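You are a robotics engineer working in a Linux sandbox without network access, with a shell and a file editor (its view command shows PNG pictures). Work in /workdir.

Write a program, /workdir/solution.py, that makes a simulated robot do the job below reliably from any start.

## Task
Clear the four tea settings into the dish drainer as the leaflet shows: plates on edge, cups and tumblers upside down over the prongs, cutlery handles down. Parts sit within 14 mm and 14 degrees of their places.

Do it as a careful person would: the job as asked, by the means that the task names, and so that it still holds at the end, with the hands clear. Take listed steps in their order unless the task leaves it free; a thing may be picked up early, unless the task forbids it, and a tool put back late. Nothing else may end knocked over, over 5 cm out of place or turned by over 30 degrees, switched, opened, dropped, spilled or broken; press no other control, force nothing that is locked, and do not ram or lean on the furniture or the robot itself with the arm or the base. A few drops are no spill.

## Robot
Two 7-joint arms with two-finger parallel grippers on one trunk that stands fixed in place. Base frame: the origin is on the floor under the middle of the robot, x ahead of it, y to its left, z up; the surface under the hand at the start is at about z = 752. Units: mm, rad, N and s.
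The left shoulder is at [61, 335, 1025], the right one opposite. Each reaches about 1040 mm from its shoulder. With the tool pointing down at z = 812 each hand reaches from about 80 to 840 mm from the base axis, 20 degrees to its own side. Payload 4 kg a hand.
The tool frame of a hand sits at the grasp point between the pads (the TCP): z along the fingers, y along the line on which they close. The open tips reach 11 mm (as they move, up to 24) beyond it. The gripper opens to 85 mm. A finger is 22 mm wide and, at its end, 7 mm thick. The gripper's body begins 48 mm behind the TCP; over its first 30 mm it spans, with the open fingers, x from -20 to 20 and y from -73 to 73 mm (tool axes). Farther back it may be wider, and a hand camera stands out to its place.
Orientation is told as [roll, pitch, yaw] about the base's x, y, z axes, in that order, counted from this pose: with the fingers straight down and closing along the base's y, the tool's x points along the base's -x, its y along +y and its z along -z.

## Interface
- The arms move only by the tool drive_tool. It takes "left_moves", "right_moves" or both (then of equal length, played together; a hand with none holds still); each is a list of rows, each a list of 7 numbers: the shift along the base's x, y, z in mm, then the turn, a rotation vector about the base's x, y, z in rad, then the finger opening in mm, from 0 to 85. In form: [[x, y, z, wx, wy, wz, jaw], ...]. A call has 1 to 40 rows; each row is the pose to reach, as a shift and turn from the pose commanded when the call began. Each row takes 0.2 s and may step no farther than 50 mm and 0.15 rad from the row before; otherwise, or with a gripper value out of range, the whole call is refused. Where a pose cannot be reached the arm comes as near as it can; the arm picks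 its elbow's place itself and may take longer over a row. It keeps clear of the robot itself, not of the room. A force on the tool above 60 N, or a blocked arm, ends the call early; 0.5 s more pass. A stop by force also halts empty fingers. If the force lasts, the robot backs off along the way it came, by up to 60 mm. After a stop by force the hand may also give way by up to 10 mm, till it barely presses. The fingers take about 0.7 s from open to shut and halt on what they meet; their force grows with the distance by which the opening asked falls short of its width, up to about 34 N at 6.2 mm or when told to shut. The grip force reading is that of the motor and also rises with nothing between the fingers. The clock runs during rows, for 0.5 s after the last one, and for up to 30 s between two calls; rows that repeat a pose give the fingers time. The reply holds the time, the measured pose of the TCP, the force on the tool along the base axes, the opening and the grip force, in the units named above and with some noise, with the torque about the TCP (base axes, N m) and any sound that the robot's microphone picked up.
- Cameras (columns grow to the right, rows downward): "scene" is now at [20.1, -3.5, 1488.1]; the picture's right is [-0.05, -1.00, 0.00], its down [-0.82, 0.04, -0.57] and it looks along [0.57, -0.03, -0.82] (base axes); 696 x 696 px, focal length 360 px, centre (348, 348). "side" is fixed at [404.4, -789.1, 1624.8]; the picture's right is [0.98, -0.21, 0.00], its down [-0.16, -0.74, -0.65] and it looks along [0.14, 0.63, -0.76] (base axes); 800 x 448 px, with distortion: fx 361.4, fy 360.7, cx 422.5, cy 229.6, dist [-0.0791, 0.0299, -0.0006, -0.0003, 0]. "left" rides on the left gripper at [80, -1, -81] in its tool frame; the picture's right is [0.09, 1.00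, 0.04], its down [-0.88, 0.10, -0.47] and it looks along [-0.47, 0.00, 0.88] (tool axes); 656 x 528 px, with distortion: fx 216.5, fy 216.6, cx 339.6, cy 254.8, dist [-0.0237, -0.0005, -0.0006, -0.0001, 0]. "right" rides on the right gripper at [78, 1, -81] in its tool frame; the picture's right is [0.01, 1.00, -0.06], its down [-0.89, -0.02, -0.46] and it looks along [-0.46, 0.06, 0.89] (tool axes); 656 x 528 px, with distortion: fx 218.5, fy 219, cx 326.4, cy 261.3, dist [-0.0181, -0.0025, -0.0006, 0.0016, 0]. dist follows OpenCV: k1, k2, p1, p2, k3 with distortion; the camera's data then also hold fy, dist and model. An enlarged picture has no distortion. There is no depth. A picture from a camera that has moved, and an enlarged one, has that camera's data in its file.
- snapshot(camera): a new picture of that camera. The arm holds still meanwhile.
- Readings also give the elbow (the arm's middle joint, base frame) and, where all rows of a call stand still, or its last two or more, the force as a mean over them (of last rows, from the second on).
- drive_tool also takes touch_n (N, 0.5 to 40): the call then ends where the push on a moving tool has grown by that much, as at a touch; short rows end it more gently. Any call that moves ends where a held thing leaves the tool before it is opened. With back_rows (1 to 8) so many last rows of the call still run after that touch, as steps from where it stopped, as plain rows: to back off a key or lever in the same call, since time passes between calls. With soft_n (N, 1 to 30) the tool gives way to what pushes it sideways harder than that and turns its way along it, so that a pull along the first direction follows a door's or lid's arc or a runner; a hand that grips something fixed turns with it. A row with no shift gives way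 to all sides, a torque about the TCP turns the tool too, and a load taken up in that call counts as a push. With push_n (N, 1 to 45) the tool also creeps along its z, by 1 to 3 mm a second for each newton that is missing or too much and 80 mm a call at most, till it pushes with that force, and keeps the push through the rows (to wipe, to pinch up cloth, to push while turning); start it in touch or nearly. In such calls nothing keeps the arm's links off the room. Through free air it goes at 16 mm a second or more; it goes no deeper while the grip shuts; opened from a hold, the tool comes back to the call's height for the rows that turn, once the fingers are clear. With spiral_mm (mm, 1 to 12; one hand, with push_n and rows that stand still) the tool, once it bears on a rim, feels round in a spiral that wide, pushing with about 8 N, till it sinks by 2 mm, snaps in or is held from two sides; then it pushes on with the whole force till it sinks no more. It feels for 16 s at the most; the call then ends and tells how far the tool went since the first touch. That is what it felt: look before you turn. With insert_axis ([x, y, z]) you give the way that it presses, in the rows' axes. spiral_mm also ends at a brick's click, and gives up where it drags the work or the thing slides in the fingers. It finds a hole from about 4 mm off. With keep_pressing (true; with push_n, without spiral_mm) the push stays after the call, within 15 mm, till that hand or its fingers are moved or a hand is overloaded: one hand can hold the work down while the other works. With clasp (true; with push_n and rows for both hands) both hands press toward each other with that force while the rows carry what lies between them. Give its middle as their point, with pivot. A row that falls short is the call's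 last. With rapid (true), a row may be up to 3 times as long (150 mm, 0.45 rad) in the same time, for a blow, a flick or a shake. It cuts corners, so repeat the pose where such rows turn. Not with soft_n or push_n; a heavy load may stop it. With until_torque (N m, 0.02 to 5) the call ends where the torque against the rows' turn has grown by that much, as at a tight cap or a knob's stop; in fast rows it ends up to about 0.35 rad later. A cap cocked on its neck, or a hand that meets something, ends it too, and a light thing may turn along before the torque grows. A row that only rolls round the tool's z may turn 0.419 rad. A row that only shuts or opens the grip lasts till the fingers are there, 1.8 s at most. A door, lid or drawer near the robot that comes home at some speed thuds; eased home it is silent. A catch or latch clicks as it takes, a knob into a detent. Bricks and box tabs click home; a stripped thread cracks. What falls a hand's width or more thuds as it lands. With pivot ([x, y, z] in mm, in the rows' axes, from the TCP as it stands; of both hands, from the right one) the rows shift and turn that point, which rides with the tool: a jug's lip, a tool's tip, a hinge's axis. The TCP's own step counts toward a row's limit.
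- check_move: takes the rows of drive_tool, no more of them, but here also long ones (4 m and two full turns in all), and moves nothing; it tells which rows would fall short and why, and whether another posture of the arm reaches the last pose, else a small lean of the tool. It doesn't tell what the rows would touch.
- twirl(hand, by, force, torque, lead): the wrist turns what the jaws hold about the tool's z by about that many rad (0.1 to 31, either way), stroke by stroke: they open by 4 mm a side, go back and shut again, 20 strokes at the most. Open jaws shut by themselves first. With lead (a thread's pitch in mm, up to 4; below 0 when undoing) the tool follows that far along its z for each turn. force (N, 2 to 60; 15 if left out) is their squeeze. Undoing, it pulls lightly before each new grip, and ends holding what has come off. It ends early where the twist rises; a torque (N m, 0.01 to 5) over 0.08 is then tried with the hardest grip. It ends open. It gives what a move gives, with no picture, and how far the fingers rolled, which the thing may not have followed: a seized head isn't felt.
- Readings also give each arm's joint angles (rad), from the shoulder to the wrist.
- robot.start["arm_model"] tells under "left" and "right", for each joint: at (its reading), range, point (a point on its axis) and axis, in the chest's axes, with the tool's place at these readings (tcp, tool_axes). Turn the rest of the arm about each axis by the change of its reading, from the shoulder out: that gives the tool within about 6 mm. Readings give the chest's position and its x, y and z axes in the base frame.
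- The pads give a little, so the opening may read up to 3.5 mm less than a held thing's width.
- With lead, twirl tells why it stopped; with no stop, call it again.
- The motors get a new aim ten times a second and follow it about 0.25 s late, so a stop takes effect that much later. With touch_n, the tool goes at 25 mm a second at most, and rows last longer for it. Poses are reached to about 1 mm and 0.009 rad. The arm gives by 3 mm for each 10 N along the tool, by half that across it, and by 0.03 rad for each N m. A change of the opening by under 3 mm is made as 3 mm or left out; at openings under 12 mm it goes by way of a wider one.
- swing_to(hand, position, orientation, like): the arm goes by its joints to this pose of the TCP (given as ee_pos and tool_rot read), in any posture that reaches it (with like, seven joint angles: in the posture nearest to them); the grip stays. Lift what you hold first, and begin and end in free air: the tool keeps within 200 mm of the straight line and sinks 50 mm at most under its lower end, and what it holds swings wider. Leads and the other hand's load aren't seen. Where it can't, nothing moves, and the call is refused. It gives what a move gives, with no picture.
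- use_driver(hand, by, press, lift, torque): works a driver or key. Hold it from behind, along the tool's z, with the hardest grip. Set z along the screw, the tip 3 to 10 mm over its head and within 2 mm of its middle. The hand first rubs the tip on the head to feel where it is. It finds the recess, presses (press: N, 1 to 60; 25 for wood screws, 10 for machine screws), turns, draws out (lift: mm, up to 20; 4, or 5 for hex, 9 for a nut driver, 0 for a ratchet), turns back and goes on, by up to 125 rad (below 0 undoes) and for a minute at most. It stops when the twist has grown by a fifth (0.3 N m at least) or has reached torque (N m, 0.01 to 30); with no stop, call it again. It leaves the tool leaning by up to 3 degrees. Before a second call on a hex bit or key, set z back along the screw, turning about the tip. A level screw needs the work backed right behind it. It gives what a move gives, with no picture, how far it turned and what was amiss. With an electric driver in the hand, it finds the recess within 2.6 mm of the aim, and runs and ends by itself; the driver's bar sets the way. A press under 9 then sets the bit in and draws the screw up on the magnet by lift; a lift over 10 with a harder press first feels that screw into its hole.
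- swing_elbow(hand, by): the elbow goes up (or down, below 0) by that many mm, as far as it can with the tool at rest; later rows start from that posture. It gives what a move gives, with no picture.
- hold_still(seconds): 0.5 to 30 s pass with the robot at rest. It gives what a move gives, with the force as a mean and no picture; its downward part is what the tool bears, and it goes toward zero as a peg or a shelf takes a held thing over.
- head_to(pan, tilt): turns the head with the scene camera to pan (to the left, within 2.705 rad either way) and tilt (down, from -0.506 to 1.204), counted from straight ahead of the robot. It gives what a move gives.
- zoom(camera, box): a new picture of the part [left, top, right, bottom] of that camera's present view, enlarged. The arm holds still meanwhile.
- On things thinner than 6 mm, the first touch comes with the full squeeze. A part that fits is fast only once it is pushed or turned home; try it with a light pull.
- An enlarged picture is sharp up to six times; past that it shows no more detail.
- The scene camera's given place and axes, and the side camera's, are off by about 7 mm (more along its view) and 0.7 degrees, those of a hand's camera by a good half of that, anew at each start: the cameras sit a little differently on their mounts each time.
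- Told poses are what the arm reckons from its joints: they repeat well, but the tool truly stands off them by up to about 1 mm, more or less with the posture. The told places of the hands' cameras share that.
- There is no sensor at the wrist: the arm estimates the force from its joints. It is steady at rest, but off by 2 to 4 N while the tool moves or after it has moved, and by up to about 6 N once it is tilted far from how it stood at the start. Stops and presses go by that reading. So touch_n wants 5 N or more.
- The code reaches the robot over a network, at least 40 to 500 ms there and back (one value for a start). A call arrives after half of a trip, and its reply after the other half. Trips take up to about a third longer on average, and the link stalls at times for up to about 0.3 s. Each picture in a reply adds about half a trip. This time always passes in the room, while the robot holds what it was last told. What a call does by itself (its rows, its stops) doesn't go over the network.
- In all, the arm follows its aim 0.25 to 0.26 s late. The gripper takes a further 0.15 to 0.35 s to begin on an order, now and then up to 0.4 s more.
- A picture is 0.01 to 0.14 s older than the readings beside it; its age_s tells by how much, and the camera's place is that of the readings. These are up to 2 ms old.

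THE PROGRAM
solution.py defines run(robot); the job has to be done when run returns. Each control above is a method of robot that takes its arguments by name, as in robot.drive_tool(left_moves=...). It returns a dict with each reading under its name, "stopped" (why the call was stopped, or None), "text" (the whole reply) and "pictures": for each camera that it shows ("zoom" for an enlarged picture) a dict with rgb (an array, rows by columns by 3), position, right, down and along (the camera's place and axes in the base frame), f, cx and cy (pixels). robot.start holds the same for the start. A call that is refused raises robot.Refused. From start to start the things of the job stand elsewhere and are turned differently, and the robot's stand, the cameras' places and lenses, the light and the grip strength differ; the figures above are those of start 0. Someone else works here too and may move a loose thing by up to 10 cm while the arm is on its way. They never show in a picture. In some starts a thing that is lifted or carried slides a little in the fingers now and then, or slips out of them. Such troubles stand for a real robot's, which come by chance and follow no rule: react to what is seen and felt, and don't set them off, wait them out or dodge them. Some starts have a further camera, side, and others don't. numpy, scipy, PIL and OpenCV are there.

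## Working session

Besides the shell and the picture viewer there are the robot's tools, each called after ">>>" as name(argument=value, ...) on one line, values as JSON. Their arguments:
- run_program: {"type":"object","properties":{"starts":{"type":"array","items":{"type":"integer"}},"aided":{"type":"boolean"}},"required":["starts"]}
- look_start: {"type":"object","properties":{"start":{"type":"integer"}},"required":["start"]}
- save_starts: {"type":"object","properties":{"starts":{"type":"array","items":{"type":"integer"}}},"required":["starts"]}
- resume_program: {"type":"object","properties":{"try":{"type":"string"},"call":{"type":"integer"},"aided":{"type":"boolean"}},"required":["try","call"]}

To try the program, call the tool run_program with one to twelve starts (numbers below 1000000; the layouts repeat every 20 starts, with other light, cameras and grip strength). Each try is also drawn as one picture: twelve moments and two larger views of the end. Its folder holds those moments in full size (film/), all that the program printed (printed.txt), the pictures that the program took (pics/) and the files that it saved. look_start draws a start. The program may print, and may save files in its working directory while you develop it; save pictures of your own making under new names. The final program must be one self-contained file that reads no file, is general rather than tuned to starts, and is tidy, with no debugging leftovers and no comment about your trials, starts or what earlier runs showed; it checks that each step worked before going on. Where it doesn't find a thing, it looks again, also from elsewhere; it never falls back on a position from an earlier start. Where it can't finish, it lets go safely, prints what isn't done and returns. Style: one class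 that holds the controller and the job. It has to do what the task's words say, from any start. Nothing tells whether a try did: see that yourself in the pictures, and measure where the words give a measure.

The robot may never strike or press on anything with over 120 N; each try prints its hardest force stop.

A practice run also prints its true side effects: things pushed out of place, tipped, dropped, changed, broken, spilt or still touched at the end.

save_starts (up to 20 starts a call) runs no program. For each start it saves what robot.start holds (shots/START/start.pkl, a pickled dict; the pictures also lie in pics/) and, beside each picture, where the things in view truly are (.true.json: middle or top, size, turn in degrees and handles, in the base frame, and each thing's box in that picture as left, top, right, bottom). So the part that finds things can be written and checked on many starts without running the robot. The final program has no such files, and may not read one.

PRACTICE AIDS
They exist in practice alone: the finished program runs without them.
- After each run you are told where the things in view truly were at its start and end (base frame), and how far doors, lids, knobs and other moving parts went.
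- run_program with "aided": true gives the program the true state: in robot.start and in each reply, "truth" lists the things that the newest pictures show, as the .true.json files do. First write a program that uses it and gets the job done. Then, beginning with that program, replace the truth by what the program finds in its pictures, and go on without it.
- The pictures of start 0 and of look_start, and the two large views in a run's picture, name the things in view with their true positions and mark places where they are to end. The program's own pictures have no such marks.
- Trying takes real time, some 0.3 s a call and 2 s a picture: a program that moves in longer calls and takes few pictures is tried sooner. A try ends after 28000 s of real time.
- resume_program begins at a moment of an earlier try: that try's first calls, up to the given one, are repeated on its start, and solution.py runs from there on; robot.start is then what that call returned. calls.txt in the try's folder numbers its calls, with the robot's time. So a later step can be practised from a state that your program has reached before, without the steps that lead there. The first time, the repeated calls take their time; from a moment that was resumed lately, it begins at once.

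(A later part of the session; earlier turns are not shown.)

```bash
cd /workdir && cat src/b_arm.py
```

```text
    # ------------------------------------------------------------------ kinematics

    def tool(self, hand):
        rotation = Rotation.from_euler("xyz", self.state[hand + "_tool_rot"]).as_matrix()
        return pose(self.state[hand + "_ee_pos"], rotation @ DOWN)

    def joints(self, hand):
        return np.array(self.state[hand + "_joint angles"])

    def read_arm(self, hand):
        model = self.robot.start["arm_model"][hand]
        chest = pose(self.state["chest position"], np.transpose(self.state["chest axes"]))
        tool = pose(model["tcp"], Rotation.from_matrix(np.transpose(model["tool_axes"])).as_matrix())
        low, high = np.transpose(model["range"])
        return Record(at=np.array(model["at"]), low=low, high=high, points=carry(chest, model["point"]),
                      axes=unit(model["axis"]) @ chest[:3, :3].T, tool=chest @ tool)

    def forward(self, hand, q):
        """Joint points, joint axes and tool poses for rows of joint angles."""
        arm = self.arm[hand]
        chain = np.tile(np.eye(4), (len(q), 1, 1))
        link = chain.copy()
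        points, directions = [], []
        for point, axis, angle in zip(arm.points, arm.axes, (q - arm.at).T):
            points.append(carry(chain, point))
            directions.append(chain[:, :3, :3] @ axis)
            link[:, :3, :3] = turn(axis, angle)
            link[:, :3, 3] = point - link[:, :3, :3] @ point
            chain = chain @ link
        return np.stack(points, 1), np.stack(directions, 1), chain @ arm.tool

    def solve(self, hand, q, targets, rounds=6, oriented=True):
        """The joint angles near q that reach the targets, and the room left to the joints' ends."""
        q = np.array(q)
        for remaining in range(rounds, -1, -1):
            points, directions, tools = self.forward(hand, q)
            offset = targets[:, :3, :3] @ np.swapaxes(tools[:, :3, :3], 1, 2)
            twist = (offset - np.swapaxes(offset, 1, 2))[:, (2, 0, 1), (1, 2, 0)] / 2
            error = np.concatenate([(targets[:, :3, 3] - tools[:, :3, 3]) / 400, twist * oriented], 1)
            if not remaining:
                break
            levers = np.cross(directions, tools[:, None, :3, 3] - points)
            rates = np.concatenate([levers / 400, directions * oriented], 2)
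            normal = np.swapaxes(rates, 1, 2) @ rates + 2e-4 * np.eye(6)
            step = (rates @ np.linalg.solve(normal, error[..., None]))[..., 0]
            q += step / np.maximum(1, np.abs(step).max(1, keepdims=True) / 0.4)
        arm = self.arm[hand]
        room = np.minimum(q - arm.low - [0, 0, 0, 0.2, 0, 0, 0], arm.high - q).min(1)
        return q, np.where(length(error, axis=1) < 2e-3, room, -1.0)

    def postures(self, hand, targets):
        """Arm postures for each target, over elbow places and both bends of the wrist."""
        arm, side = self.arm[hand], SIDE[hand]
        shoulder = np.r_[arm.points[0, :2], arm.points[1, 2]]
        upper, lower = length(arm.points[3] - arm.points[1]), length(arm.points[5] - arm.points[3])
        wrists = targets[:, :3, 3] - length(arm.tool[:3, 3] - arm.points[5]) * targets[:, :3, 2] - shoulder
        span = length(wrists, axis=1)
        within = np.flatnonzero((span > 250) & (span < upper + lower - 3))
        index, swivel, bend = (a.ravel() for a in np.meshgrid(within, (-0.7, -0.3, 0.1, 0.45, 0.8, 1.15), (1, -1)))
        if not len(index):
            return index, np.zeros((0, 7)), np.zeros(0)
        wrist, span = wrists[index], span[index, None]
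        outward = side * unit(np.cross(EZ, wrist))
        upward = side * np.cross(unit(wrist), outward)
        along = (upper ** 2 - lower ** 2 + span ** 2) / (2 * span)
        bulge = np.cos(swivel)[:, None] * upward + np.sin(swivel)[:, None] * outward
        elbow = along * unit(wrist) + np.sqrt(upper ** 2 - along ** 2) * bulge
        frame, angles = np.tile(np.eye(3), (len(index), 1, 1)), []
        for direction, sign in ((unit(elbow), 1), (unit(wrist - elbow), 1), (targets[index, :3, 2], bend)):
            x, y, z = np.einsum("nij,ni->jn", frame, direction)
            angles += [np.arctan2(sign * y, sign * x), sign * np.arccos(np.clip(z, -1, 1))]
            frame = frame @ turn(EZ, angles[-2]) @ turn(EY, angles[-1])
        x, y, _ = np.einsum("nij,ni->jn", frame, -targets[index, :3, 0])
        seeds = np.stack(angles + [np.arctan2(y, x)], 1) * [-side, 1, side, 1, side, 1, side]
        q, room = self.solve(hand, seeds, targets[index], 4)
        good = room > 0.08
        return index[good], q[good], room[good]

    # ------------------------------------------------------------------- clearance

    @staticmethod
    def tip(opening):
        """How far the finger tips reach beyond the TCP at this opening."""
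        return np.sqrt(57.5 ** 2 - (opening / 2 - 5.7) ** 2) - 33.0

    def hand_balls(self, hand, opening):
        """Balls (x, y, z, radius) in the tool frame that cover the gripper and the wrist."""
        half, tip = opening / 2, self.tip(opening)
        crank = 0.8 * (1 - opening / 85) - 0.12
        knuckle = np.array([28 + 31.7 * np.cos(crank), -83.5 + 31.7 * np.sin(crank)])
        joint = np.array([half + 22, tip - 51])
        finger = [(7.5, half + 4, tip - 4, 4), (2.5, half + 4, tip - 4, 4)]
        finger += [(4.5, half + 7, tip - back, 7.5) for back in (13, 23, 33)]
        finger += [(11, half + 9, tip - 45, 9), (11, (half + 22) / 2, (tip - 122) / 2, 9)]
        finger += [(5, *(joint + part * (knuckle - joint)), 10) for part in (0, 0.33, 0.67, 1)]
        balls = [(a * x, b * y, z, r) for x, y, z, r in finger for a in (-1, 1) for b in (-1, 1)]
        balls += [(0, -14, -72, 26), (0, 14, -72, 26), (0, 0, -103, 42), (0, 0, -135, 44), (-35, 0, -110, 22)]
        balls += [(55, y, -152, 22) for y in (-30, 0, 30)]
        balls += [(0, 0, z, 47) for z in (-175, -215, -260, -309)]
        balls.append((*carry(self.mount[hand], (0, 0, -12)), 30))
        return np.array(balls)

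    def arm_balls(self, hand, q):
        """Middles of the balls of 55 mm radius that cover the upper arm and the forearm."""
        points = self.forward(hand, q)[0]
        parts = np.linspace(0.2, 1, 5)[None, :, None]
        return np.concatenate([points[:, [a]] + parts * (points[:, [b]] - points[:, [a]])
                               for a, b in ((1, 3), (3, 5))], 1)

    @staticmethod
    def box(frame, low, high):
        low, high = np.asarray(low, float), np.asarray(high, float)
        return Record(into=inverse(frame @ pose((low + high) / 2)), half=(high - low) / 2)

    @staticmethod
    def cylinder(frame, radius, low, high):
        return Record(into=inverse(frame @ pose((0, 0, (low + high) / 2))), half=np.array([radius, (high - low) / 2]))

    @staticmethod
    def gap(points, radii, solids):
        """The least distance between each row of balls and the solids."""
        least = np.full(points.shape[:-2], 200.0)
        for solid in solids:
            local = np.abs(points @ solid.into[:3, :3].T + solid.into[:3, 3])
            if len(solid.half) == 2:
                local = np.stack([np.hypot(local[..., 0], local[..., 1]), local[..., 2]], -1)
            outside = length(np.maximum(local - solid.half, 0), axis=-1)
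            least = np.minimum(least, (outside - radii).min(-1))
        return least

    def hand_gap(self, hand, poses, opening, solids):
        balls = self.hand_balls(hand, opening)
        return self.gap(carry(poses, balls[:, :3]), balls[:, 3], solids)

    def solids_of(self, thing):
        s = self.scale
        if thing.kind == "plate":
            return [self.cylinder(thing.pose, PLATE_RADIUS * s, 11 * s, PLATE_HEIGHT * s),
                    self.cylinder(thing.pose, 55 * s, 0, 11 * s)]
        if thing.kind in VESSEL:
            shape = VESSEL[thing.kind]
            solids = [self.cylinder(thing.pose, shape.mouth * s, 0, shape.height * s)]
            if thing.kind == "cup":
                solids.append(self.box(thing.pose, s * np.array([20, -4, 10]), s * np.array([46, 4, 47])))
            return solids
        return []

    def rack_solids(self):
        s = self.scale
        boxes = [((-210, -143, 0), (210, 143, RACK_FLOOR)), ((-197, -128, 0), (-26, -42, HOLE_TOP)),
                 ((-190, 24, 0), (-15, 83, PEG_TOP)), ((-210, 8, 0), (-4, 98, 31))]
        boxes += [((-210, v - 3, 0), (210, v + 3, 34)) for v in (-140, 140)]
        boxes += [((u - 3, -143, 0), (u + 3, 143, 34)) for u in (-207, 207)]
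        boxes += [((u - 2, -102, 0), (u + 2, 102, PRONG_TOP[kind])) for kind, u in PRONG_U.items()]
        return [self.box(self.rack, s * np.array(low), s * np.array(high)) for low, high in boxes]

    def solids(self, *without):
        """Everything that stands on the table, but for the given things and those in the hands."""
        skipped = [id(thing) for thing in (*without, *self.held.values())]
        solids = self.furniture + ([] if self.rack is None else self.rack_solids())
        for thing in self.things:
            if id(thing) not in skipped and thing.pose is not None:
                solids += self.solids_of(thing)
        return solids

    def table_top(self):
        return self.box(np.eye(4), (-300, -1500, 0), (2500, 1500, self.table))

    def body_balls(self, hand, q):
        """Middles and radii of the balls that cover an arm with its hand and load, for rows of joint angles."""
        balls = self.hand_balls(hand, self.jaw[hand])
        if self.held[hand]:
            balls = np.r_[balls, self.load_balls(self.held[hand])]
        links = self.arm_balls(hand, q)
        points = np.concatenate([carry(self.forward(hand, q)[2], balls[:, :3]), links], 1)
        return points, np.r_[balls[:, 3], np.full(links.shape[1], 55.0)]

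    def load_balls(self, thing):
        if thing.kind == "plate":
            balls = [(*(58 * heading(a) + 10 * EZ), 18) for a in np.arange(12) * 30 * DEG] + [(0, 0, 10, 25)]
        elif thing.kind in VESSEL:
            balls = [(0, 0, z, 31) for z in (18, VESSEL[thing.kind].height - 18)] + [(30, 0, 28, 18)]
        else:
            balls = [(x, 0, 0, 12) for x in range(-60, 61, 20)]
        balls = self.scale * np.array(balls, float)
        return np.c_[carry(thing.grip, balls[:, :3]), balls[:, 3]]

    def gap_to_other_arm(self, hand, points, radii):
        others, other_radii = self.body_balls(OTHER[hand], self.joints(OTHER[hand])[None])
        large, other_large = radii > 8, other_radii > 8
        apart = length(points[:, large, None] - others[0, other_large], axis=-1)
        return (apart - radii[large, None] - other_radii[other_large]).min((1, 2))

    def path_gaps(self, hand, path):
        """The clearance of an arm with its load at each step of a path of joint angles."""
        points, radii = self.body_balls(hand, path)
        return np.minimum(self.gap(points, radii, self.solids() + [self.table_top()]),
                          self.gap_to_other_arm(hand, points, radii))

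    # -------------------------------------------------------------------- planning

    def best_postures(self, hand, ways):
        """For each way (a row of poses gone through in straight lines) its best first posture and its cost."""
        index, first, room = self.postures(hand, ways[:, 0])
        costs, best = np.full(len(ways), np.inf), np.zeros((len(ways), 7))
        if not len(index):
            return best, costs
        q, bend, stride = first, np.abs(first[:, 5]), 0.0
        for step in range(1, ways.shape[1]):
            following, left = self.solve(hand, q, ways[index, step])
            stride = np.maximum(stride, np.abs(following - q).max(1))
            q, room = following, np.minimum(room, left)
            bend = np.minimum(bend, q[:, 5] * np.sign(first[:, 5]))
        gap = self.gap(self.arm_balls(hand, q)[:, :-1], 55.0, self.solids() + [self.table_top()])
        change = np.abs(first - self.joints(hand))
        cost = (0.5 * change.max(1) + 0.1 * change.sum(1) + 0.8 * (first[:, 5] < 0) + 12 * np.maximum(0, 0.35 - room)
                + 6 * np.maximum(0, 0.4 - bend) + 3 * np.maximum(0, 0.3 - first[:, 1])
                + 0.5 * np.maximum(0, np.abs(first[:, 2] + 0.5) - 0.5))
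        cost[(room < 0.08) | (gap < 15) | (bend < 0.1) | (stride > 1.2)] = np.inf
        for k in np.argsort(-cost):
            costs[index[k]], best[index[k]] = cost[k], first[k]
        return best, costs

    def choose(self, hand, ways, costs, batch=80):
        """The cheapest of the ways that the arm can go, or None."""
        ways, costs = np.asarray(ways), np.asarray(costs, float)
        order = [k for k in np.argsort(costs) if np.isfinite(costs[k])]
        found = None
        for begin in range(0, len(order), batch):
            part = order[begin:begin + batch]
            if found and found.cost < costs[part[0]] + 0.5:
                break
            q, extra = self.best_postures(hand, ways[part])
            total = extra + costs[part]
            k = int(np.argmin(total))
            if total[k] < (found.cost if found else np.inf):
                found = Record(hand=hand, index=part[k], way=ways[part[k]], q=q[k], cost=total[k])
        return found

    # ---------------------------------------------------------------------- moving

    @staticmethod
    def steps(start, targets, stride, twist):
        """Poses from start through the targets, no farther apart than stride and twist."""
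        poses = []
        for target in targets:
            change = difference(start, target)
            count = int(max(1, np.ceil(length(change[:3]) / stride), np.ceil(length(change[3:]) / twist)))
            poses += [nudged(start, change * k / count) for k in range(1, count + 1)]
            start = target
        return poses

    def note(self, hand, reply, target):
        """Takes in the reply to a move and tells whether the tool got to its target."""
        self.state.update(reply)
        error = difference(self.tool(hand), target)
        arrived = not reply["stopped"] and length(error[:3]) < 6 and length(error[3:]) < 0.05
        self.aim[hand] = target if arrived else self.tool(hand)
        if not arrived: print("   short:", hand, reply["stopped"], error.round(2), self.joints(hand), [l for l in reply["text"].split("\n") if not l.startswith(("left_", "right_", "chest", "head"))])  # DEBUG
        return arrived

    def drive(self, hand, *targets, jaw=None, stride=45.0, twist=0.13, rest=0, **options):
        """Moves the tool in straight lines through the targets; tells whether it got there."""
        if jaw is not None:
            self.jaw[hand] = float(np.clip(jaw, 0, 85))
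        poses = self.steps(self.aim[hand], targets, stride, twist) + [targets[-1]] * rest
        for begin in range(0, len(poses), 40):
            part = poses[begin:begin + 40]
            rows = [difference(self.aim[hand], step).tolist() + [self.jaw[hand]] for step in part]
            if not self.note(hand, self.robot.drive_tool(**{hand + "_moves": rows}, **options), part[-1]):
                return False
        return True

    def grip(self, hand, *openings, rest=1):
        """Takes the fingers through these openings and returns the one that they end at."""
        openings = [float(np.clip(opening, 0, 85)) for opening in openings]
        self.jaw[hand] = openings[-1]
        rows = [[0.0] * 6 + [opening] for opening in openings + openings[-1:] * rest]
        self.note(hand, self.robot.drive_tool(**{hand + "_moves": rows}), self.aim[hand])
        return self.state[hand + "_opening"]

    def swing(self, hand, q):
        target = self.forward(hand, q[None])[2][0]
        rotation = target[:3, :3] @ DOWN
        yaw = np.arctan2(rotation[1, 0], rotation[0, 0])
        rest = turn(EZ, -yaw) @ rotation
        angles = [np.arctan2(-rest[1, 2], rest[1, 1]), np.arctan2(-rest[2, 0], rest[0, 0]), yaw]
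        t0, q0 = self.state["clock"], self.joints(hand)  # DEBUG
        reply = self.robot.swing_to(hand=hand, position=target[:3, 3].tolist(),
                                    orientation=[float(a) for a in angles], like=q.tolist())
        arrived = self.note(hand, reply, target)
        print("   swing", hand, "dq %.2f t %.1f off %.2f" % (np.abs(q - q0).max(), self.state["clock"] - t0, np.abs(q - self.joints(hand)).max()))  # DEBUG
        return arrived

    def follow(self, hand, poses):
        """The joint angles with which the arm would follow these poses, or None where it could not."""
        path = [self.joints(hand)]
        for step in poses:
            q, room = self.solve(hand, path[-1][None], step[None], 3)
            if room[0] < 0.05 or np.abs(q[0] - path[-1]).max() > 0.4:
                return None
            path.append(q[0])

    def is_clear(self, hand, path, wanted):
        """Whether a path keeps the wanted clearance, or near its ends at least the one that they have."""
        gaps = self.path_gaps(hand, path)
        gone = np.r_[0, np.cumsum(np.abs(np.diff(path, axis=0)).max(1))]
        needed = np.minimum(gaps[0] - 2 + 25 * gone, gaps[-1] - 2 + 25 * (gone[-1] - gone))
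        return bool(np.all(gaps >= np.minimum(needed, wanted)))

    @staticmethod
    def blend(start, end):
        return np.linspace(start, end, int(np.abs(end - start).max() / 0.07) + 4)

    def paths(self, hand, goal):
        """Paths of joint angles to a posture, first with the TCP on a straight line, then on higher arches."""
        plain = self.blend(self.joints(hand), goal)
        tools = self.forward(hand, plain)[2]
        part = np.linspace(0, 1, len(plain))[:, None]
        line = tools[0, :3, 3] + part * (tools[-1, :3, 3] - tools[0, :3, 3])
        arch = np.minimum(1, 3.5 * np.minimum(part, 1 - part))
        inward = np.r_[480, SIDE[hand] * 330, 0] - line.mean(0) * [1, 1, 0]
        for bulge in [h * EZ for h in (0, 50, 110)] + [h * EZ + inward for h in (60, 140, 240)]:
            tools[:, :3, 3] = line + arch * bulge
            path, room = self.solve(hand, plain, tools, 8, oriented=False)
            if room[1:-1].min() > 0.03:
                yield path
        yield plain

    def can_swing(self, hand, start, end, wanted):
        path = self.blend(start, end)
        points = self.forward(hand, path)[2][:, :3, 3]
        line = np.linspace(points[0], points[-1], len(points))
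        return (length(points - line, axis=1).max() < 120 and points[:, 2].min() > line[:, 2].min() - 30
                and self.is_clear(hand, path, wanted))

    def go_along(self, hand, path, wanted):
        """Drives along a path where the arm would keep to its postures, and swings along it otherwise."""
        tools = self.forward(hand, path)[2]
        marks = [self.aim[hand]]
        for here, following in zip(tools[1:], tools[2:]):
            change = difference(marks[-1], following)
            if length(change[:3]) > 45 or length(change[3:]) > 0.13:
                marks.append(here)
        marks = marks[1:] + [tools[-1]]
        driven = self.follow(hand, self.steps(self.aim[hand], marks, 45, 0.13))
        if (driven is not None and np.abs(driven[-1] - path[-1]).max() < 0.6
                and np.abs(driven[:, 5]).min() > 0.25 and self.is_clear(hand, driven, wanted)):
            if not self.drive(hand, *marks):
                return False
            return np.abs(self.joints(hand) - path[-1]).max() < 0.22 or self.swing(hand, path[-1])
        at, last = 0, len(path) - 1
        farthest = last
        while at < last:
            ahead = range(farthest, at, -3)
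            to = next((k for k in ahead if self.can_swing(hand, path[at], path[k], wanted - 5)), ahead[-1])
            try:
                if not self.swing(hand, path[to]):
                    return False
                at, farthest = to, last
            except self.robot.Refused:
                print("   refused", hand, path[at], path[to])  # DEBUG
                if to - at < 2:
                    return False
                farthest = (at + to) // 2
        return True

    def travel(self, hand, goal):
        """Takes the arm through free air to a posture."""
        for wanted in (30, 30, 15, 8):
            path = next((p for p in self.paths(hand, goal) if self.is_clear(hand, p, wanted)), None)
            if path is not None and self.go_along(hand, path, wanted):
                return
        raise RuntimeError(f"the {hand} arm finds no free way")
```

```bash
cd /workdir && cat src/c_see.py && cat dev/e5.py
```

```text
    # -------------------------------------------------------------------- pictures

    @staticmethod
    def told_pose(picture):
        rotation = np.column_stack([picture["right"], picture["down"], picture["along"]])
        return pose(picture["position"], Rotation.from_matrix(rotation).as_matrix())

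    def view_of(self, camera, picture, told=None):
        told = self.told_pose(picture) if told is None else told
        return Record(camera=camera, rgb=picture["rgb"].astype(np.float32), told=told,
                      pose=told @ self.camera_error[camera], distortion=picture.get("dist", (0, 0, 0, 0, 0)),
                      focal=np.array([picture["f"], picture.get("fy", picture["f"])]),
                      centre=np.array([picture["cx"], picture["cy"]]) - 0.5)

    @staticmethod
    def project(view, points):
        local = (points - view.pose[:3, 3]) @ view.pose[:3, :3]
        flat = np.clip(local[..., :2] / np.maximum(local[..., 2:], 1.0), -2, 2)
        if any(view.distortion):
            k1, k2, p1, p2, k3 = view.distortion
            x, y = flat[..., 0], flat[..., 1]
            r = np.minimum(x * x + y * y, 3.5)
            gain = 1 + r * (k1 + r * (k2 + r * k3))
            flat = np.stack([x * gain + 2 * p1 * x * y + p2 * (r + 2 * x * x),
                             y * gain + 2 * p2 * x * y + p1 * (r + 2 * y * y)], -1)
        return flat * view.focal + view.centre

    def sample(self, view, image, points):
        """The values that an image of this view has at a table of points."""
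        pixels = self.project(view, points).astype(np.float32)
        return cv2.remap(image, pixels, None, cv2.INTER_LINEAR, borderMode=cv2.BORDER_REPLICATE)

    def look(self, camera, points=None, margin=0.0):
        """A new view: enlarged on the points and a margin round them, or else the whole picture."""
        if points is not None:
            told = self.tool(camera) @ self.mount[camera] if camera in HANDS else None
            whole = self.view_of(camera, self.lens[camera], told)
            around = margin * np.r_[whole.pose[:3, :3].T, -whole.pose[:3, :3].T]
            pixels = self.project(whole, (np.reshape(points, (-1, 1, 3)) + around).reshape(-1, 3))
            size = np.array(whole.rgb.shape[1::-1])
            low, high = np.clip(pixels.min(0), 0, size), np.clip(pixels.max(0), 0, size)
            if (high - low).min() > 12:
                reply = self.robot.zoom(camera=camera, box=[int(edge) for edge in (*low, *high)])
                self.seen = reply.get("truth", [])  # DEBUG
                return self.view_of(camera, reply["pictures"]["zoom"])
        self.lens[camera] = self.robot.snapshot(camera=camera)["pictures"][camera]
        return self.view_of(camera, self.lens[camera])

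    @staticmethod
    def grid(frame, half_x, half_y, step):
        x, y = np.meshgrid(np.arange(-half_x, half_x + 1e-6, step), np.arange(-half_y, half_y + 1e-6, step))
        return carry(frame, np.stack([x, y, 0 * x], -1))

    # ------------------------------------------------------- finding the drainer

    @staticmethod
    def holes():
        return np.array([(u, v, HOLE_TOP) for v in HOLE_V.values() for u in HOLE_U])

    def darkness(self, view, grid, step):
        """How much darker a hole-sized disc is than the ring round it, at each point of a grid."""
        shade = np.log(self.sample(view, view.rgb, grid).mean(2) + 25)
        size = int(14 / step)
        apart = step * np.hypot(*np.ogrid[-size:size + 1, -size:size + 1])
        disc, ring = (apart < 6.5).astype(np.float32), ((apart > 11) & (apart < 14)).astype(np.uint8)
        return cv2.erode(cv2.blur(shade, (3, 3)), ring) - cv2.filter2D(shade, -1, disc / disc.sum())

    def match_holes(self, view, frame, reach, angles):
        """The best match of the eight holes in a level plane: its strength, its angle and the holes' places."""
        step = 1.5
        grid = self.grid(frame, reach + 90, reach + 60, step)
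        dark = np.clip(cv2.dilate(self.darkness(view, grid, step), np.ones((3, 3))), 0, 0.5)
        dark = cv2.GaussianBlur(dark, (0, 0), 1)
        matches = []
        for angle, size in product(angles, (0.95, 0.98, 1.01, 1.04)):
            pattern = size * (self.holes() - self.holes().mean(0)) @ turn(EZ, angle).T
            total = sum(np.roll(dark, -np.round(hole[1::-1] / step).astype(int), (0, 1)) for hole in pattern)
            best = np.unravel_index(np.argmax(total), total.shape)
            matches.append((total[best] / 8, angle, grid[best] + pattern @ frame[:3, :3].T))
        return max(matches, key=lambda match: match[0])

    def hole_middle(self, view, guess):
        """The middle of the round rim near the guess, or None where no whole rim shows."""
        rays = np.array([heading(a) for a in np.arange(48) * 7.5 * DEG])
        radii = np.arange(4, 13.5, 0.1)
        for _ in range(2):
            shade = self.sample(view, view.rgb, guess + rays[:, None] * radii[:, None]).mean(2)
            rim = rays[:, :2] * radii[np.argmax(ndimage.gaussian_filter1d(shade, 3, order=1), 1), None]
            circle = least_squares(lambda c: length(rim - c[:2], axis=1) - c[2], (0, 0, HOLE_RADIUS),
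                                   loss="cauchy", f_scale=0.4)
            guess = guess + np.r_[circle.x[:2], 0]
        whole = np.mean(np.abs(circle.fun) < 0.6) > 0.7 and abs(circle.x[2] - HOLE_RADIUS) < 1.2
        return guess if whole else None

    def sight_holes(self, view):
        """The holes of the cutlery block that a view shows, and their pixels."""
        frame = self.rack @ pose(self.scale * self.holes().mean(0))
        middles = [self.hole_middle(view, guess) for guess in self.match_holes(view, frame, 35, (0,))[2]]
        shown = [k for k, middle in enumerate(middles) if middle is not None]
        if len(shown) < 6:
            return []
        return [(view, self.holes()[shown], self.project(view, np.array([middles[k] for k in shown])))]

    def adjust(self, sightings):
        """Fits the drainer's place and size and the cameras' mounting errors to the sightings of the holes."""
        cameras = list(self.camera_error)
        spread = np.concatenate([[30, 30, 12, 0.1, 0.04]] + [np.repeat([4, 0.007], 3) * (1 if c in HANDS else 2)
                                                             for c in cameras])
        first = np.r_[self.rack[:3, 3], np.arctan2(self.rack[1, 0], self.rack[0, 0]), 1, np.zeros(18)]

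        def misfit(x):
            values = first + x * spread
            self.rack, self.table, self.scale = pose(values[:3], turn(EZ, values[3])), values[2], values[4]
            for camera, error in zip(cameras, values[5:].reshape(-1, 6)):
                self.camera_error[camera] = nudged(np.eye(4), error)
            errors = [0.3 * x]
            for view, holes, pixels in sightings:
                view.pose = view.told @ self.camera_error[view.camera]
                points = carry(self.rack, self.scale * holes)
                distance = length(points.mean(0) - view.pose[:3, 3])
                errors.append(((self.project(view, points) - pixels) * distance / view.focal).ravel())
            return np.concatenate(errors)

        errors = misfit(least_squares(misfit, np.zeros(23), loss="soft_l1").x)
        return np.sqrt(np.mean(errors[23:] ** 2))

    def find_drainer(self):
        """Finds the drainer roughly, from the head, and returns the sighting."""
        frame = pose((480, 110, ROUGH_TABLE + HOLE_TOP), turn(EZ, -90 * DEG))
        for pan, reach in ((0.0, 190), (0.2, 300), (-0.2, 300)):
            self.state.update(self.robot.head_to(pan=pan, tilt=0.95))
            self.look("scene")
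            view = self.look("scene", self.grid(frame, reach + 90, reach + 60, 30))
            strength, angle, holes = self.match_holes(view, frame, reach, np.arange(-30, 31, 2) * DEG)
            rotation = turn(EZ, angle - 90 * DEG)
            self.rack = pose(holes.mean(0) - rotation @ self.holes().mean(0), rotation)
            sightings = self.sight_holes(view)
            print("drainer", strength, angle / DEG, [len(s[1]) for s in sightings])  # DEBUG
            if sightings:
                self.adjust(sightings)
                return sightings
        raise RuntimeError("the dish drainer is not in sight")

    def viewpoint(self, hand, target, distance, rotation):
        """The tool pose with this rotation from which the hand's camera faces the target."""
        return pose(target - rotation @ carry(self.mount[hand], (0, -0.1 * distance, distance)), rotation)

    def calibrate(self):
        """Looks at the cutlery block from several sides with each hand."""
        sightings = self.find_drainer()
        for hand in HANDS:
            count = len(sightings)
            for spin, lean, bearing, distance in ((0, 25, 0, 300), (50, 38, -60, 230), (100, 12, 0, 210),
                                                  (150, 30, 40, 260), (100, 30, 0, 300), (20, 20, -30, 250)):
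                if len(sightings) == count + 4:
                    break
                target = carry(self.rack, self.scale * self.holes().mean(0))
                outward = unit((target - self.arm[hand].points[0]) * [1, 1, 0])
                ways, costs = [], []
                for more_spin, more_lean, part in product((0, -25, 25), (0, 10, 20), (1, 0.5, 0)):
                    hinge = np.cross(turn(EZ, SIDE[hand] * bearing * part * DEG) @ outward, EZ)
                    rotation = (turn(hinge, (lean + more_lean) * DEG)
                                @ turn(EZ, SIDE[hand] * (spin + more_spin) * DEG) @ DOWN)
                    ways.append([self.viewpoint(hand, target, distance, rotation)])
                    costs.append(abs(more_spin) / 25 + more_lean / 10 + 2 * (1 - part))
                low = self.hand_gap(hand, np.array(ways)[:, 0], self.jaw[hand], self.solids()) < 40
                plan = self.choose(hand, ways, np.where(low, np.inf, costs))
                if plan:
                    self.travel(hand, plan.q)
                    self.drive(hand, self.aim[hand])
                    sightings += self.sight_holes(self.look(hand, carry(self.rack, self.scale * self.holes()), 40))
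                    print("view", hand, plan.q, plan.cost, len(sightings), self.adjust(sightings))  # DEBUG
                    self.adjust(sightings)
            self.park(hand)
            if len(sightings) < count + 3:
                raise RuntimeError(f"the {hand} camera does not see the cutlery block")
        if self.adjust(sightings) > 1.0:
            raise RuntimeError("the views of the cutlery block do not agree")
        for view, holes, _ in sightings:
            between = carry(self.rack, self.scale * (holes + [14, 0, 0]))
            self.grey[view.camera] = np.median(self.sample(view, view.rgb, between[None])[0], 0)

    def park(self, hand):
        """Takes the hand out to its own side, where it hides nothing from the head."""
        place = np.array([370, SIDE[hand] * 480, ROUGH_TABLE + 280])
        ways = [[pose(place, turn(EZ, spin * DEG) @ DOWN)] for spin in range(0, 360, 20)]
        self.travel(hand, self.choose(hand, ways, np.zeros(len(ways))).q)

def run(robot):
    import pickle
    np.set_printoptions(precision=2,suppress=True,linewidth=170)
    d=Dishwasher(robot)
    for h in HANDS: d.park(h)
    d.calibrate()
    V=[]
    for s in (1,-1):
        f=pose(d.rack[:3,3]+[20,s*430,30]); V.append(d.look('scene',d.grid(f,300,210,30)))
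    V.append(d.look('scene',d.rack[:3,3]+[330,-80,110],230))
    V.append(d.look('scene'))
    for h in HANDS:
      for dx,dy in ((-70,330),(90,460)):
        t=d.rack[:3,3]+[dx,SIDE[h]*dy,20]
        c=d.choose(h,[[d.viewpoint(h,t,220,turn(EY,-l*DEG)@turn(EZ,a*DEG)@DOWN)] for l in (0,15) for a in range(0,360,20)],[0]*18+[1]*18)
        d.travel(h,c.q); V.append(d.look(h,t,130))
    for v in V: v.rgb=v.rgb.astype(np.uint8)
    pickle.dump(dict(V=V,rack=d.rack,scale=d.scale,table=d.table,grey=d.grey,err=d.camera_error,truth=robot.start.get('truth')),open('data.pkl','wb'))
    print(d.rack[:3,3],np.arctan2(d.rack[1,0],d.rack[0,0])/DEG,d.scale*420,d.grey,d.state['clock'])
    for c,e in d.camera_error.items(): print(c,difference(np.eye(4),e)*[1,1,1,57,57,57])
```

```bash
cd /workdir && cat dev/e2.py dev/e3.py dev/e4.py dev/vis.py dev/mont.py; ls runs dev start0 start0/pics
```

```text
    @staticmethod
    def told_pose(p):
        return pose(p["position"], Rotation.from_matrix(np.column_stack([p["right"], p["down"], p["along"]])).as_matrix())

def setup(robot):
    np.set_printoptions(precision=2,suppress=True,linewidth=170)
    for c in ('left','right','scene'):
        if c not in robot.start['pictures']: robot.start['pictures'][c]=robot.snapshot(camera=c)['pictures'][c]
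    print('arm_model' in robot.start)
    d=Dishwasher(robot); d.table=752.3; d.scale=.97; d.rack=pose((556.7,-52.7,752.3),turn(EZ,-97.07*DEG))
    return d
def goto(d,h,*way):
    c=d.choose(h,[way],[0]); assert c, 'unreachable'
    print("goal",c.q,c.cost);d.travel(h,c.q)
def dr(d,h,*T,**k):
    p=d.follow(h,d.steps(d.aim[h],T,45,.13)); t=d.state['clock']
    ok=d.drive(h,*T,**k)
    print('drive',ok,'t %.1f'%(d.state['clock']-t),None if p is None else d.joints(h)-p[-1],d.joints(h),'F',d.state[h+'_force'],'o',d.state[h+'_opening'])
def zoom(d,c,pt,rad):
    p=d.lens[c];C=d.told_pose(p) if c not in HANDS else d.tool(c)@d.mount[c]
    q=carry(inverse(C),pt);u=p['cx']+p['f']*q[0]/q[2]; v=p['cy']+p['f']*q[1]/q[2]; r=p['f']*rad/q[2]
    H,W=p['rgb'].shape[:2]
    if q[2]<0 or not(0<u<W and 0<v<H): print('out of view',pt); return d.robot.snapshot(camera=c)
    return d.robot.zoom(camera=c,box=[int(round(x)) for x in [max(0,u-r*W/H),max(0,v-r),min(W,u+r*W/H),min(H,v+r)]])
def truth(r,name,near):
    c=[t for t in r.get('truth',[]) if name in t['name']]
    if c:
        t=min(c,key=lambda t:length(np.array(t['centre'])-near)); print('   T',{k:v for k,v in t.items() if k not in('size','box')}); return t
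def run(robot):
    d=setup(robot)
    dr(d,'right',pose((450,-400,1000),DOWN))
    for kind,c,yaw,hole,zt,L in (('fork',(420,272),28,(-45,-61.1),761,130),('spoon',(437,241),-152,(-45,-108.9),760,115)):
        e=heading(yaw*DEG); c=np.r_[c,0.]
        g=c-14*e; g[2]=zt+d.tip(10)
        ch=d.choose('left',[[moved(pose(g,axes(-EZ,s*e)),70*EZ),pose(g,axes(-EZ,s*e))] for s in(1,-1)],[0,0])
        d.grip('left',22); d.travel('left',ch.q)
        dr(d,'left',ch.way[1],stride=20)
        print('grip',d.grip('left',0),d.state['left_force'],d.state['left_gripper_force'])
        truth(robot.snapshot(camera='left'),kind,g)
        dr(d,'left',moved(ch.way[1],120*EZ))
        r=robot.snapshot(camera='left'); t=truth(r,kind,g+120*EZ)
        piece=pose((c[0],c[1],772),axes(EZ,e)); grip=inverse(ch.way[1])@piece
        # handover: piece axis (to head) points up-right, hollow side up-left
        P=pose((450,-20,950),axes((0,1,1),(0,-1,1)))
        A=P@inverse(grip); goto(d,'left',A)
        truth(zoom(d,'scene',P[:3,3],90),kind,P[:3,3])
        tipx=L/2
        ways=[]
        for s in (1,-1):
            G=P@pose((tipx-26+d.tip(20),0,2),axes(-EX,s*EZ)); ways.append([G@pose((0,0,-60)),G])
        ch=d.choose('right',ways,[0,0]); d.grip('right',45); d.travel('right',ch.q)
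        zoom(d,'right',P[:3,3],80)
        dr(d,'right',ch.way[1],stride=20)
        zoom(d,'scene',P[:3,3],90)
        print('grip',d.grip('right',0),d.state['right_force'],d.state['left_force'])
        d.grip('left',30); dr(d,'left',A@pose((0,0,-90)))
        truth(zoom(d,'scene',P[:3,3],90),kind,P[:3,3])
        grip=inverse(ch.way[1])@P
        goto(d,'left',pose((430,350,1000),DOWN))
        goal=d.rack@pose(.97*np.array([*hole,HOLE_TOP])+[0,0,L/2+15],axes(-EX,EZ))
        H=goal@inverse(grip)
        goto(d,'right',moved(H,30*EZ),moved(H,-70*EZ)); dr(d,'right',H)
        truth(zoom(d,'scene',goal[:3,3],100),kind,goal[:3,3]); zoom(d,'right',goal[:3,3]-30*EZ,60)
        dr(d,'right',moved(H,-80*EZ),touch_n=6,stride=10); print('down by',H[2,3]-d.tool('right')[2,3])
        dr(d,'right',moved(d.tool('right'),2*EZ))
        truth(zoom(d,'right',goal[:3,3]-60*EZ,60),kind,goal[:3,3])
        d.grip('right',40); dr(d,'right',H)
        truth(zoom(d,'right',goal[:3,3]-60*EZ,60),kind,goal[:3,3])
        goto(d,'right',pose((450,-400,1000),DOWN))
    truth(zoom(d,'scene',goal[:3,3]-60*EZ,100),'fork',goal[:3,3])
def plan(d,h,C,th):
        t=th*DEG; g=22 if th<70 else 34
        ways=[];info=[]
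        for a in range(0,360,10):
          r=heading(a*DEG)
          z=-np.cos(t)*r-np.sin(t)*EZ; y=np.sin(t)*r-np.cos(t)*EZ
          E=C+72.5*r+16.5*EZ; dep=(15.5-10*np.cos(t))/np.sin(t)
          p=E-(g/2-2)*y-(d.tip(g)-dep)*z
          for s in (1,-1):
            G=pose(p,axes(z,s*np.cross(y,z))); ways.append([moved(G,-20*z+70*EZ),moved(G,-20*z),G]); info.append((r,E,g,t))
        ways=np.array(ways); gap=np.minimum(d.hand_gap(h,ways[:,2],g,d.solids()),d.hand_gap(h,ways[:,1],g,d.solids()))
        ch=d.choose(h,ways,np.where(gap>8,0,np.inf))
        return (ch,*info[ch.index]) if ch else None
def add(d):
    for k,x,y in (('plate',616,276),('cup',480,400),('cup',591,404),('cup',686,415),('tumbler',388,454)): d.things.append(Record(kind=k,pose=pose((x,y,752))))
def run(robot):
    d=setup(robot); h='left'; add(d)
    C=np.array([429,254,752.3])
    for th in (45,60,72,84):
        o=plan(d,h,C,th)
        if not o: continue
        ch,r,E,g,t=o
        print('=====',th,r,ch.q); d.grip(h,g); d.travel(h,ch.q)
        dr(d,h,*ch.way[1:],stride=15)
        G=ch.way[2]
        truth(zoom(d,h,E-20*r,45),'plate',C)
        print('grip',d.grip(h,0),d.state[h+'_force'])
        truth(zoom(d,h,E-20*r,45),'plate',C)
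        up=[moved(G,-125*r*(1-np.cos(a))+125*EZ*np.sin(a)) for a in np.linspace(0,t-20*DEG,5)[1:]]
        dr(d,h,*up,moved(up[-1],40*EZ),stride=12,rest=3)
        tt=truth(zoom(d,h,carry(d.tool(h),(0,0,60)),70),'plate',C)
        print('in hand',carry(inverse(d.tool(h)),tt['centre']))
        dr(d,h,*up[::-1],G,stride=12); d.grip(h,g); dr(d,h,ch.way[1],ch.way[0])
        tt=truth(robot.snapshot(camera=h),'plate',C); C[:2]=tt['centre'][:2]
import numpy as np, json, cv2
from PIL import Image
from scipy.spatial.transform import Rotation as Rot
def load(path):
    path=path.replace('.png','')
    p=json.load(open(path+'.json')); p['rgb']=np.array(Image.open(path+'.png').convert('RGB')); return p
class Cam:
    def __init__(s,p,fix=np.zeros(6)):
        s.p=p; A=Rot.from_matrix(np.column_stack([p['right'],p['down'],p['along']])).as_matrix()
        s.o=np.array(p['position'])+A@fix[:3]; s.A=A@Rot.from_rotvec(fix[3:6]).as_matrix()
        s.f=np.array([p['f'],p.get('fy',p['f'])]); s.c=np.array([p['cx'],p['cy']])-.5; s.d=np.array(p.get('dist',[0]*5),float); s.rgb=p['rgb']
    def proj(s,P):
        q=(np.asarray(P,float)-s.o)@s.A; x=q[...,0]/q[...,2]; y=q[...,1]/q[...,2]; r=x*x+y*y; k1,k2,p1,p2,k3=s.d
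        g=1+r*(k1+r*(k2+r*k3))
        return np.stack([x*g+2*p1*x*y+p2*(r+2*x*x),y*g+p1*(r+2*y*y)+2*p2*x*y],-1)*s.f+s.c
    def ray(s,uv):
        n=((np.asarray(uv,float)-s.c)/s.f).reshape(-1,1,2)
        n=cv2.undistortPoints(n,np.eye(3),s.d).reshape(-1,2)
        d=np.c_[n,np.ones(len(n))]@s.A.T; return d/np.linalg.norm(d,axis=1)[:,None]
    def at(s,uv,z):
        d=s.ray(uv); return s.o+d*((z-s.o[2])/d[:,2])[:,None]
    def ortho(s,o,ex,ey,w,h,res):
        a,b=np.meshgrid(np.arange(-w,w,res),np.arange(-h,h,res))
        uv=s.proj(np.array(o)+a[...,None]*np.array(ex)+b[...,None]*np.array(ey)).astype(np.float32)
        return cv2.remap(s.rgb,uv[...,0],uv[...,1],cv2.INTER_LINEAR)
def tri(obs):
    M=np.zeros((3,3));b=np.zeros(3)
    for c,uv in obs:
        d=c.ray(uv)[0];Q=np.eye(3)-np.outer(d,d);M+=Q;b+=Q@c.o
    P=np.linalg.solve(M,b); return P,max(np.linalg.norm(c.proj(P)-uv) for c,uv in obs)
import sys
from PIL import Image
def mont(files, out, cols=3, w=None):
    ims=[Image.open(f).convert('RGB') for f in files]
    if w: ims=[i.resize((w,int(i.height*w/i.width)),Image.LANCZOS) for i in ims]
    W=max(i.width for i in ims);H=max(i.height for i in ims)
    rows=(len(ims)+cols-1)//cols
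    M=Image.new('RGB',(W*cols,H*rows))
    for k,i in enumerate(ims): M.paste(i,((k%cols)*W,(k//cols)*H))
    M.save(out)
if __name__=='__main__':
    out=sys.argv[1];cols=int(sys.argv[2]);w=int(sys.argv[3])
    mont(sys.argv[4:],out,cols,w or None)
dev:
base.py
e1.py
e2.py
e3.py
e4.py
e5.py
fix0.npy
m.png
m2.png
meas.py
meas2.py
mont.py
vis.py

runs:
002_start0
003_start0
004_start0
005_start0
006_start0
007_start0
008_start0
009_start0
010_start0
011_start0
012_start0
013_start0
014_start0

start0:
pics

start0/pics:
000_left.json
000_left.png
000_right.json
000_right.png
000_scene.json
000_scene.png
000_side.json
000_side.png
```

View /workdir/start0/pics/000_scene.png

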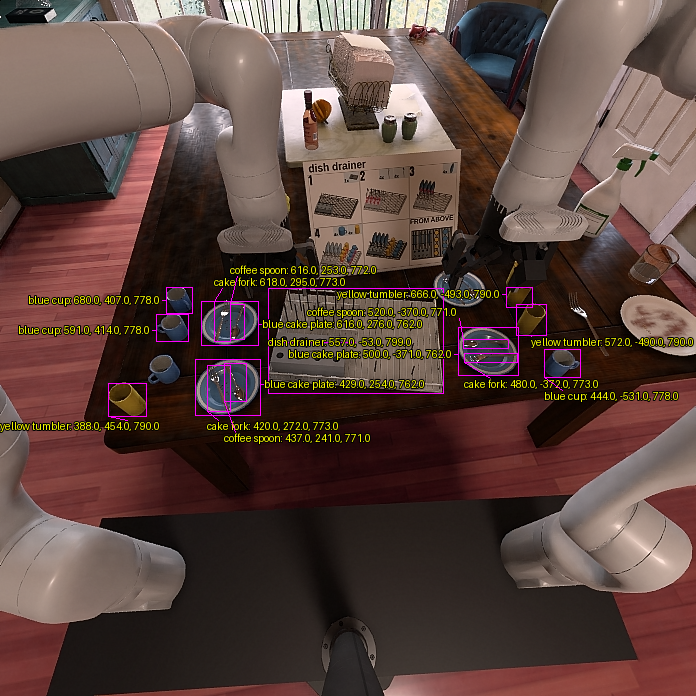

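```bash
cd /workdir && ls runs/014_start0 runs/014_start0/pics && cat runs/014_start0/printed.txt | head -80 && python3 dev/mont.py dev/m.png 4 480 $(ls runs/014_start0/pics/*.png | tail -8)
```

```text
runs/014_start0:
calls.txt
data.pkl
film
film.png
pics
printed.txt
solution.py

runs/014_start0/pics:
000_left.json
000_left.png
000_right.json
000_right.png
000_scene.json
000_scene.png
000_side.json
000_side.png
005_scene.json
005_scene.png
006_zoom.json
006_zoom.png
011_zoom.json
011_zoom.png
016_zoom.json
016_zoom.png
021_zoom.json
021_zoom.png
026_zoom.json
026_zoom.png
033_zoom.json
033_zoom.png
037_zoom.json
037_zoom.png
042_zoom.json
042_zoom.png
047_zoom.json
047_zoom.png
051_zoom.json
051_zoom.png
052_zoom.json
052_zoom.png
053_zoom.json
053_zoom.png
054_scene.json
054_scene.png
056_zoom.json
056_zoom.png
059_zoom.json
059_zoom.png
061_zoom.json
061_zoom.png
064_zoom.json
064_zoom.png
   swing left dq 1.22 t 4.0 off 0.01
   swing right dq 1.57 t 4.9 off 0.08
drainer 0.49443692 -8.0 [8]
   swing left dq 0.51 t 2.4 off 0.01
view left [-0.63  0.35 -1.54  2.14  0.78  0.69  1.76] 1.1322828350545096 2 0.04610099580070787
   swing left dq 0.27 t 1.7 off 0.01
view left [-0.7   0.85 -1.16  1.82  0.17  0.74  1.93] 0.6001012524945997 3 0.03917118470671643
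   swing left dq 0.27 t 1.8 off 0.01
view left [ 0.38  0.4  -0.23  1.79  0.14  0.75  0.71] 0.9787804250063775 4 0.10753818012968848
   swing left dq 0.44 t 2.0 off 0.02
view left [ 0.75  0.32 -0.29  1.92  0.79  0.85 -1.01] 1.1639506850760273 5 0.13411046781524102
   swing left dq 1.74 t 5.7 off 0.06
   swing right dq 1.73 t 5.5 off 0.07
   swing right dq 0.38 t 1.7 off 0.02
view right [ 0.39  0.2  -0.44  1.97  0.21  0.56  2.18] 1.7406356322211494 6 0.12877017177940986
view right [-0.16  0.74 -0.68  1.62 -0.3   0.83  2.1 ] 0.5150032162520453 7 0.1259489104193048
   swing right dq 0.24 t 1.6 off 0.01
view right [ 0.64  0.54 -0.18  1.56  0.14  0.85  0.53] 1.1869951322156898 8 0.2054046005590111
   swing right dq 0.51 t 2.2 off 0.01
view right [ 0.97  0.47 -0.2   1.68  0.74  0.89 -1.07] 1.0777724825973685 9 0.2867907366257252
   swing right dq 1.74 t 5.9 off 0.06
   swing right dq 0.27 t 1.4 off 0.10
[555.55 -52.28 753.13] -97.17168638608103 404.21654245918546 {'scene': array([149.89, 134.54, 127.19], dtype=float32), 'left': array([165.18, 159.  , 157.29], dtype=float32), 'right': array([133.31, 123.5 , 121.06], dtype=float32)} 87.7
scene [-4.45 -1.91 -5.05  0.23  0.24  0.  ]
left [-1.05  4.46  1.53 -0.2  -0.29 -0.02]
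right [ 0.15  1.17 -6.78 -0.17 -0.34  0.02]
```

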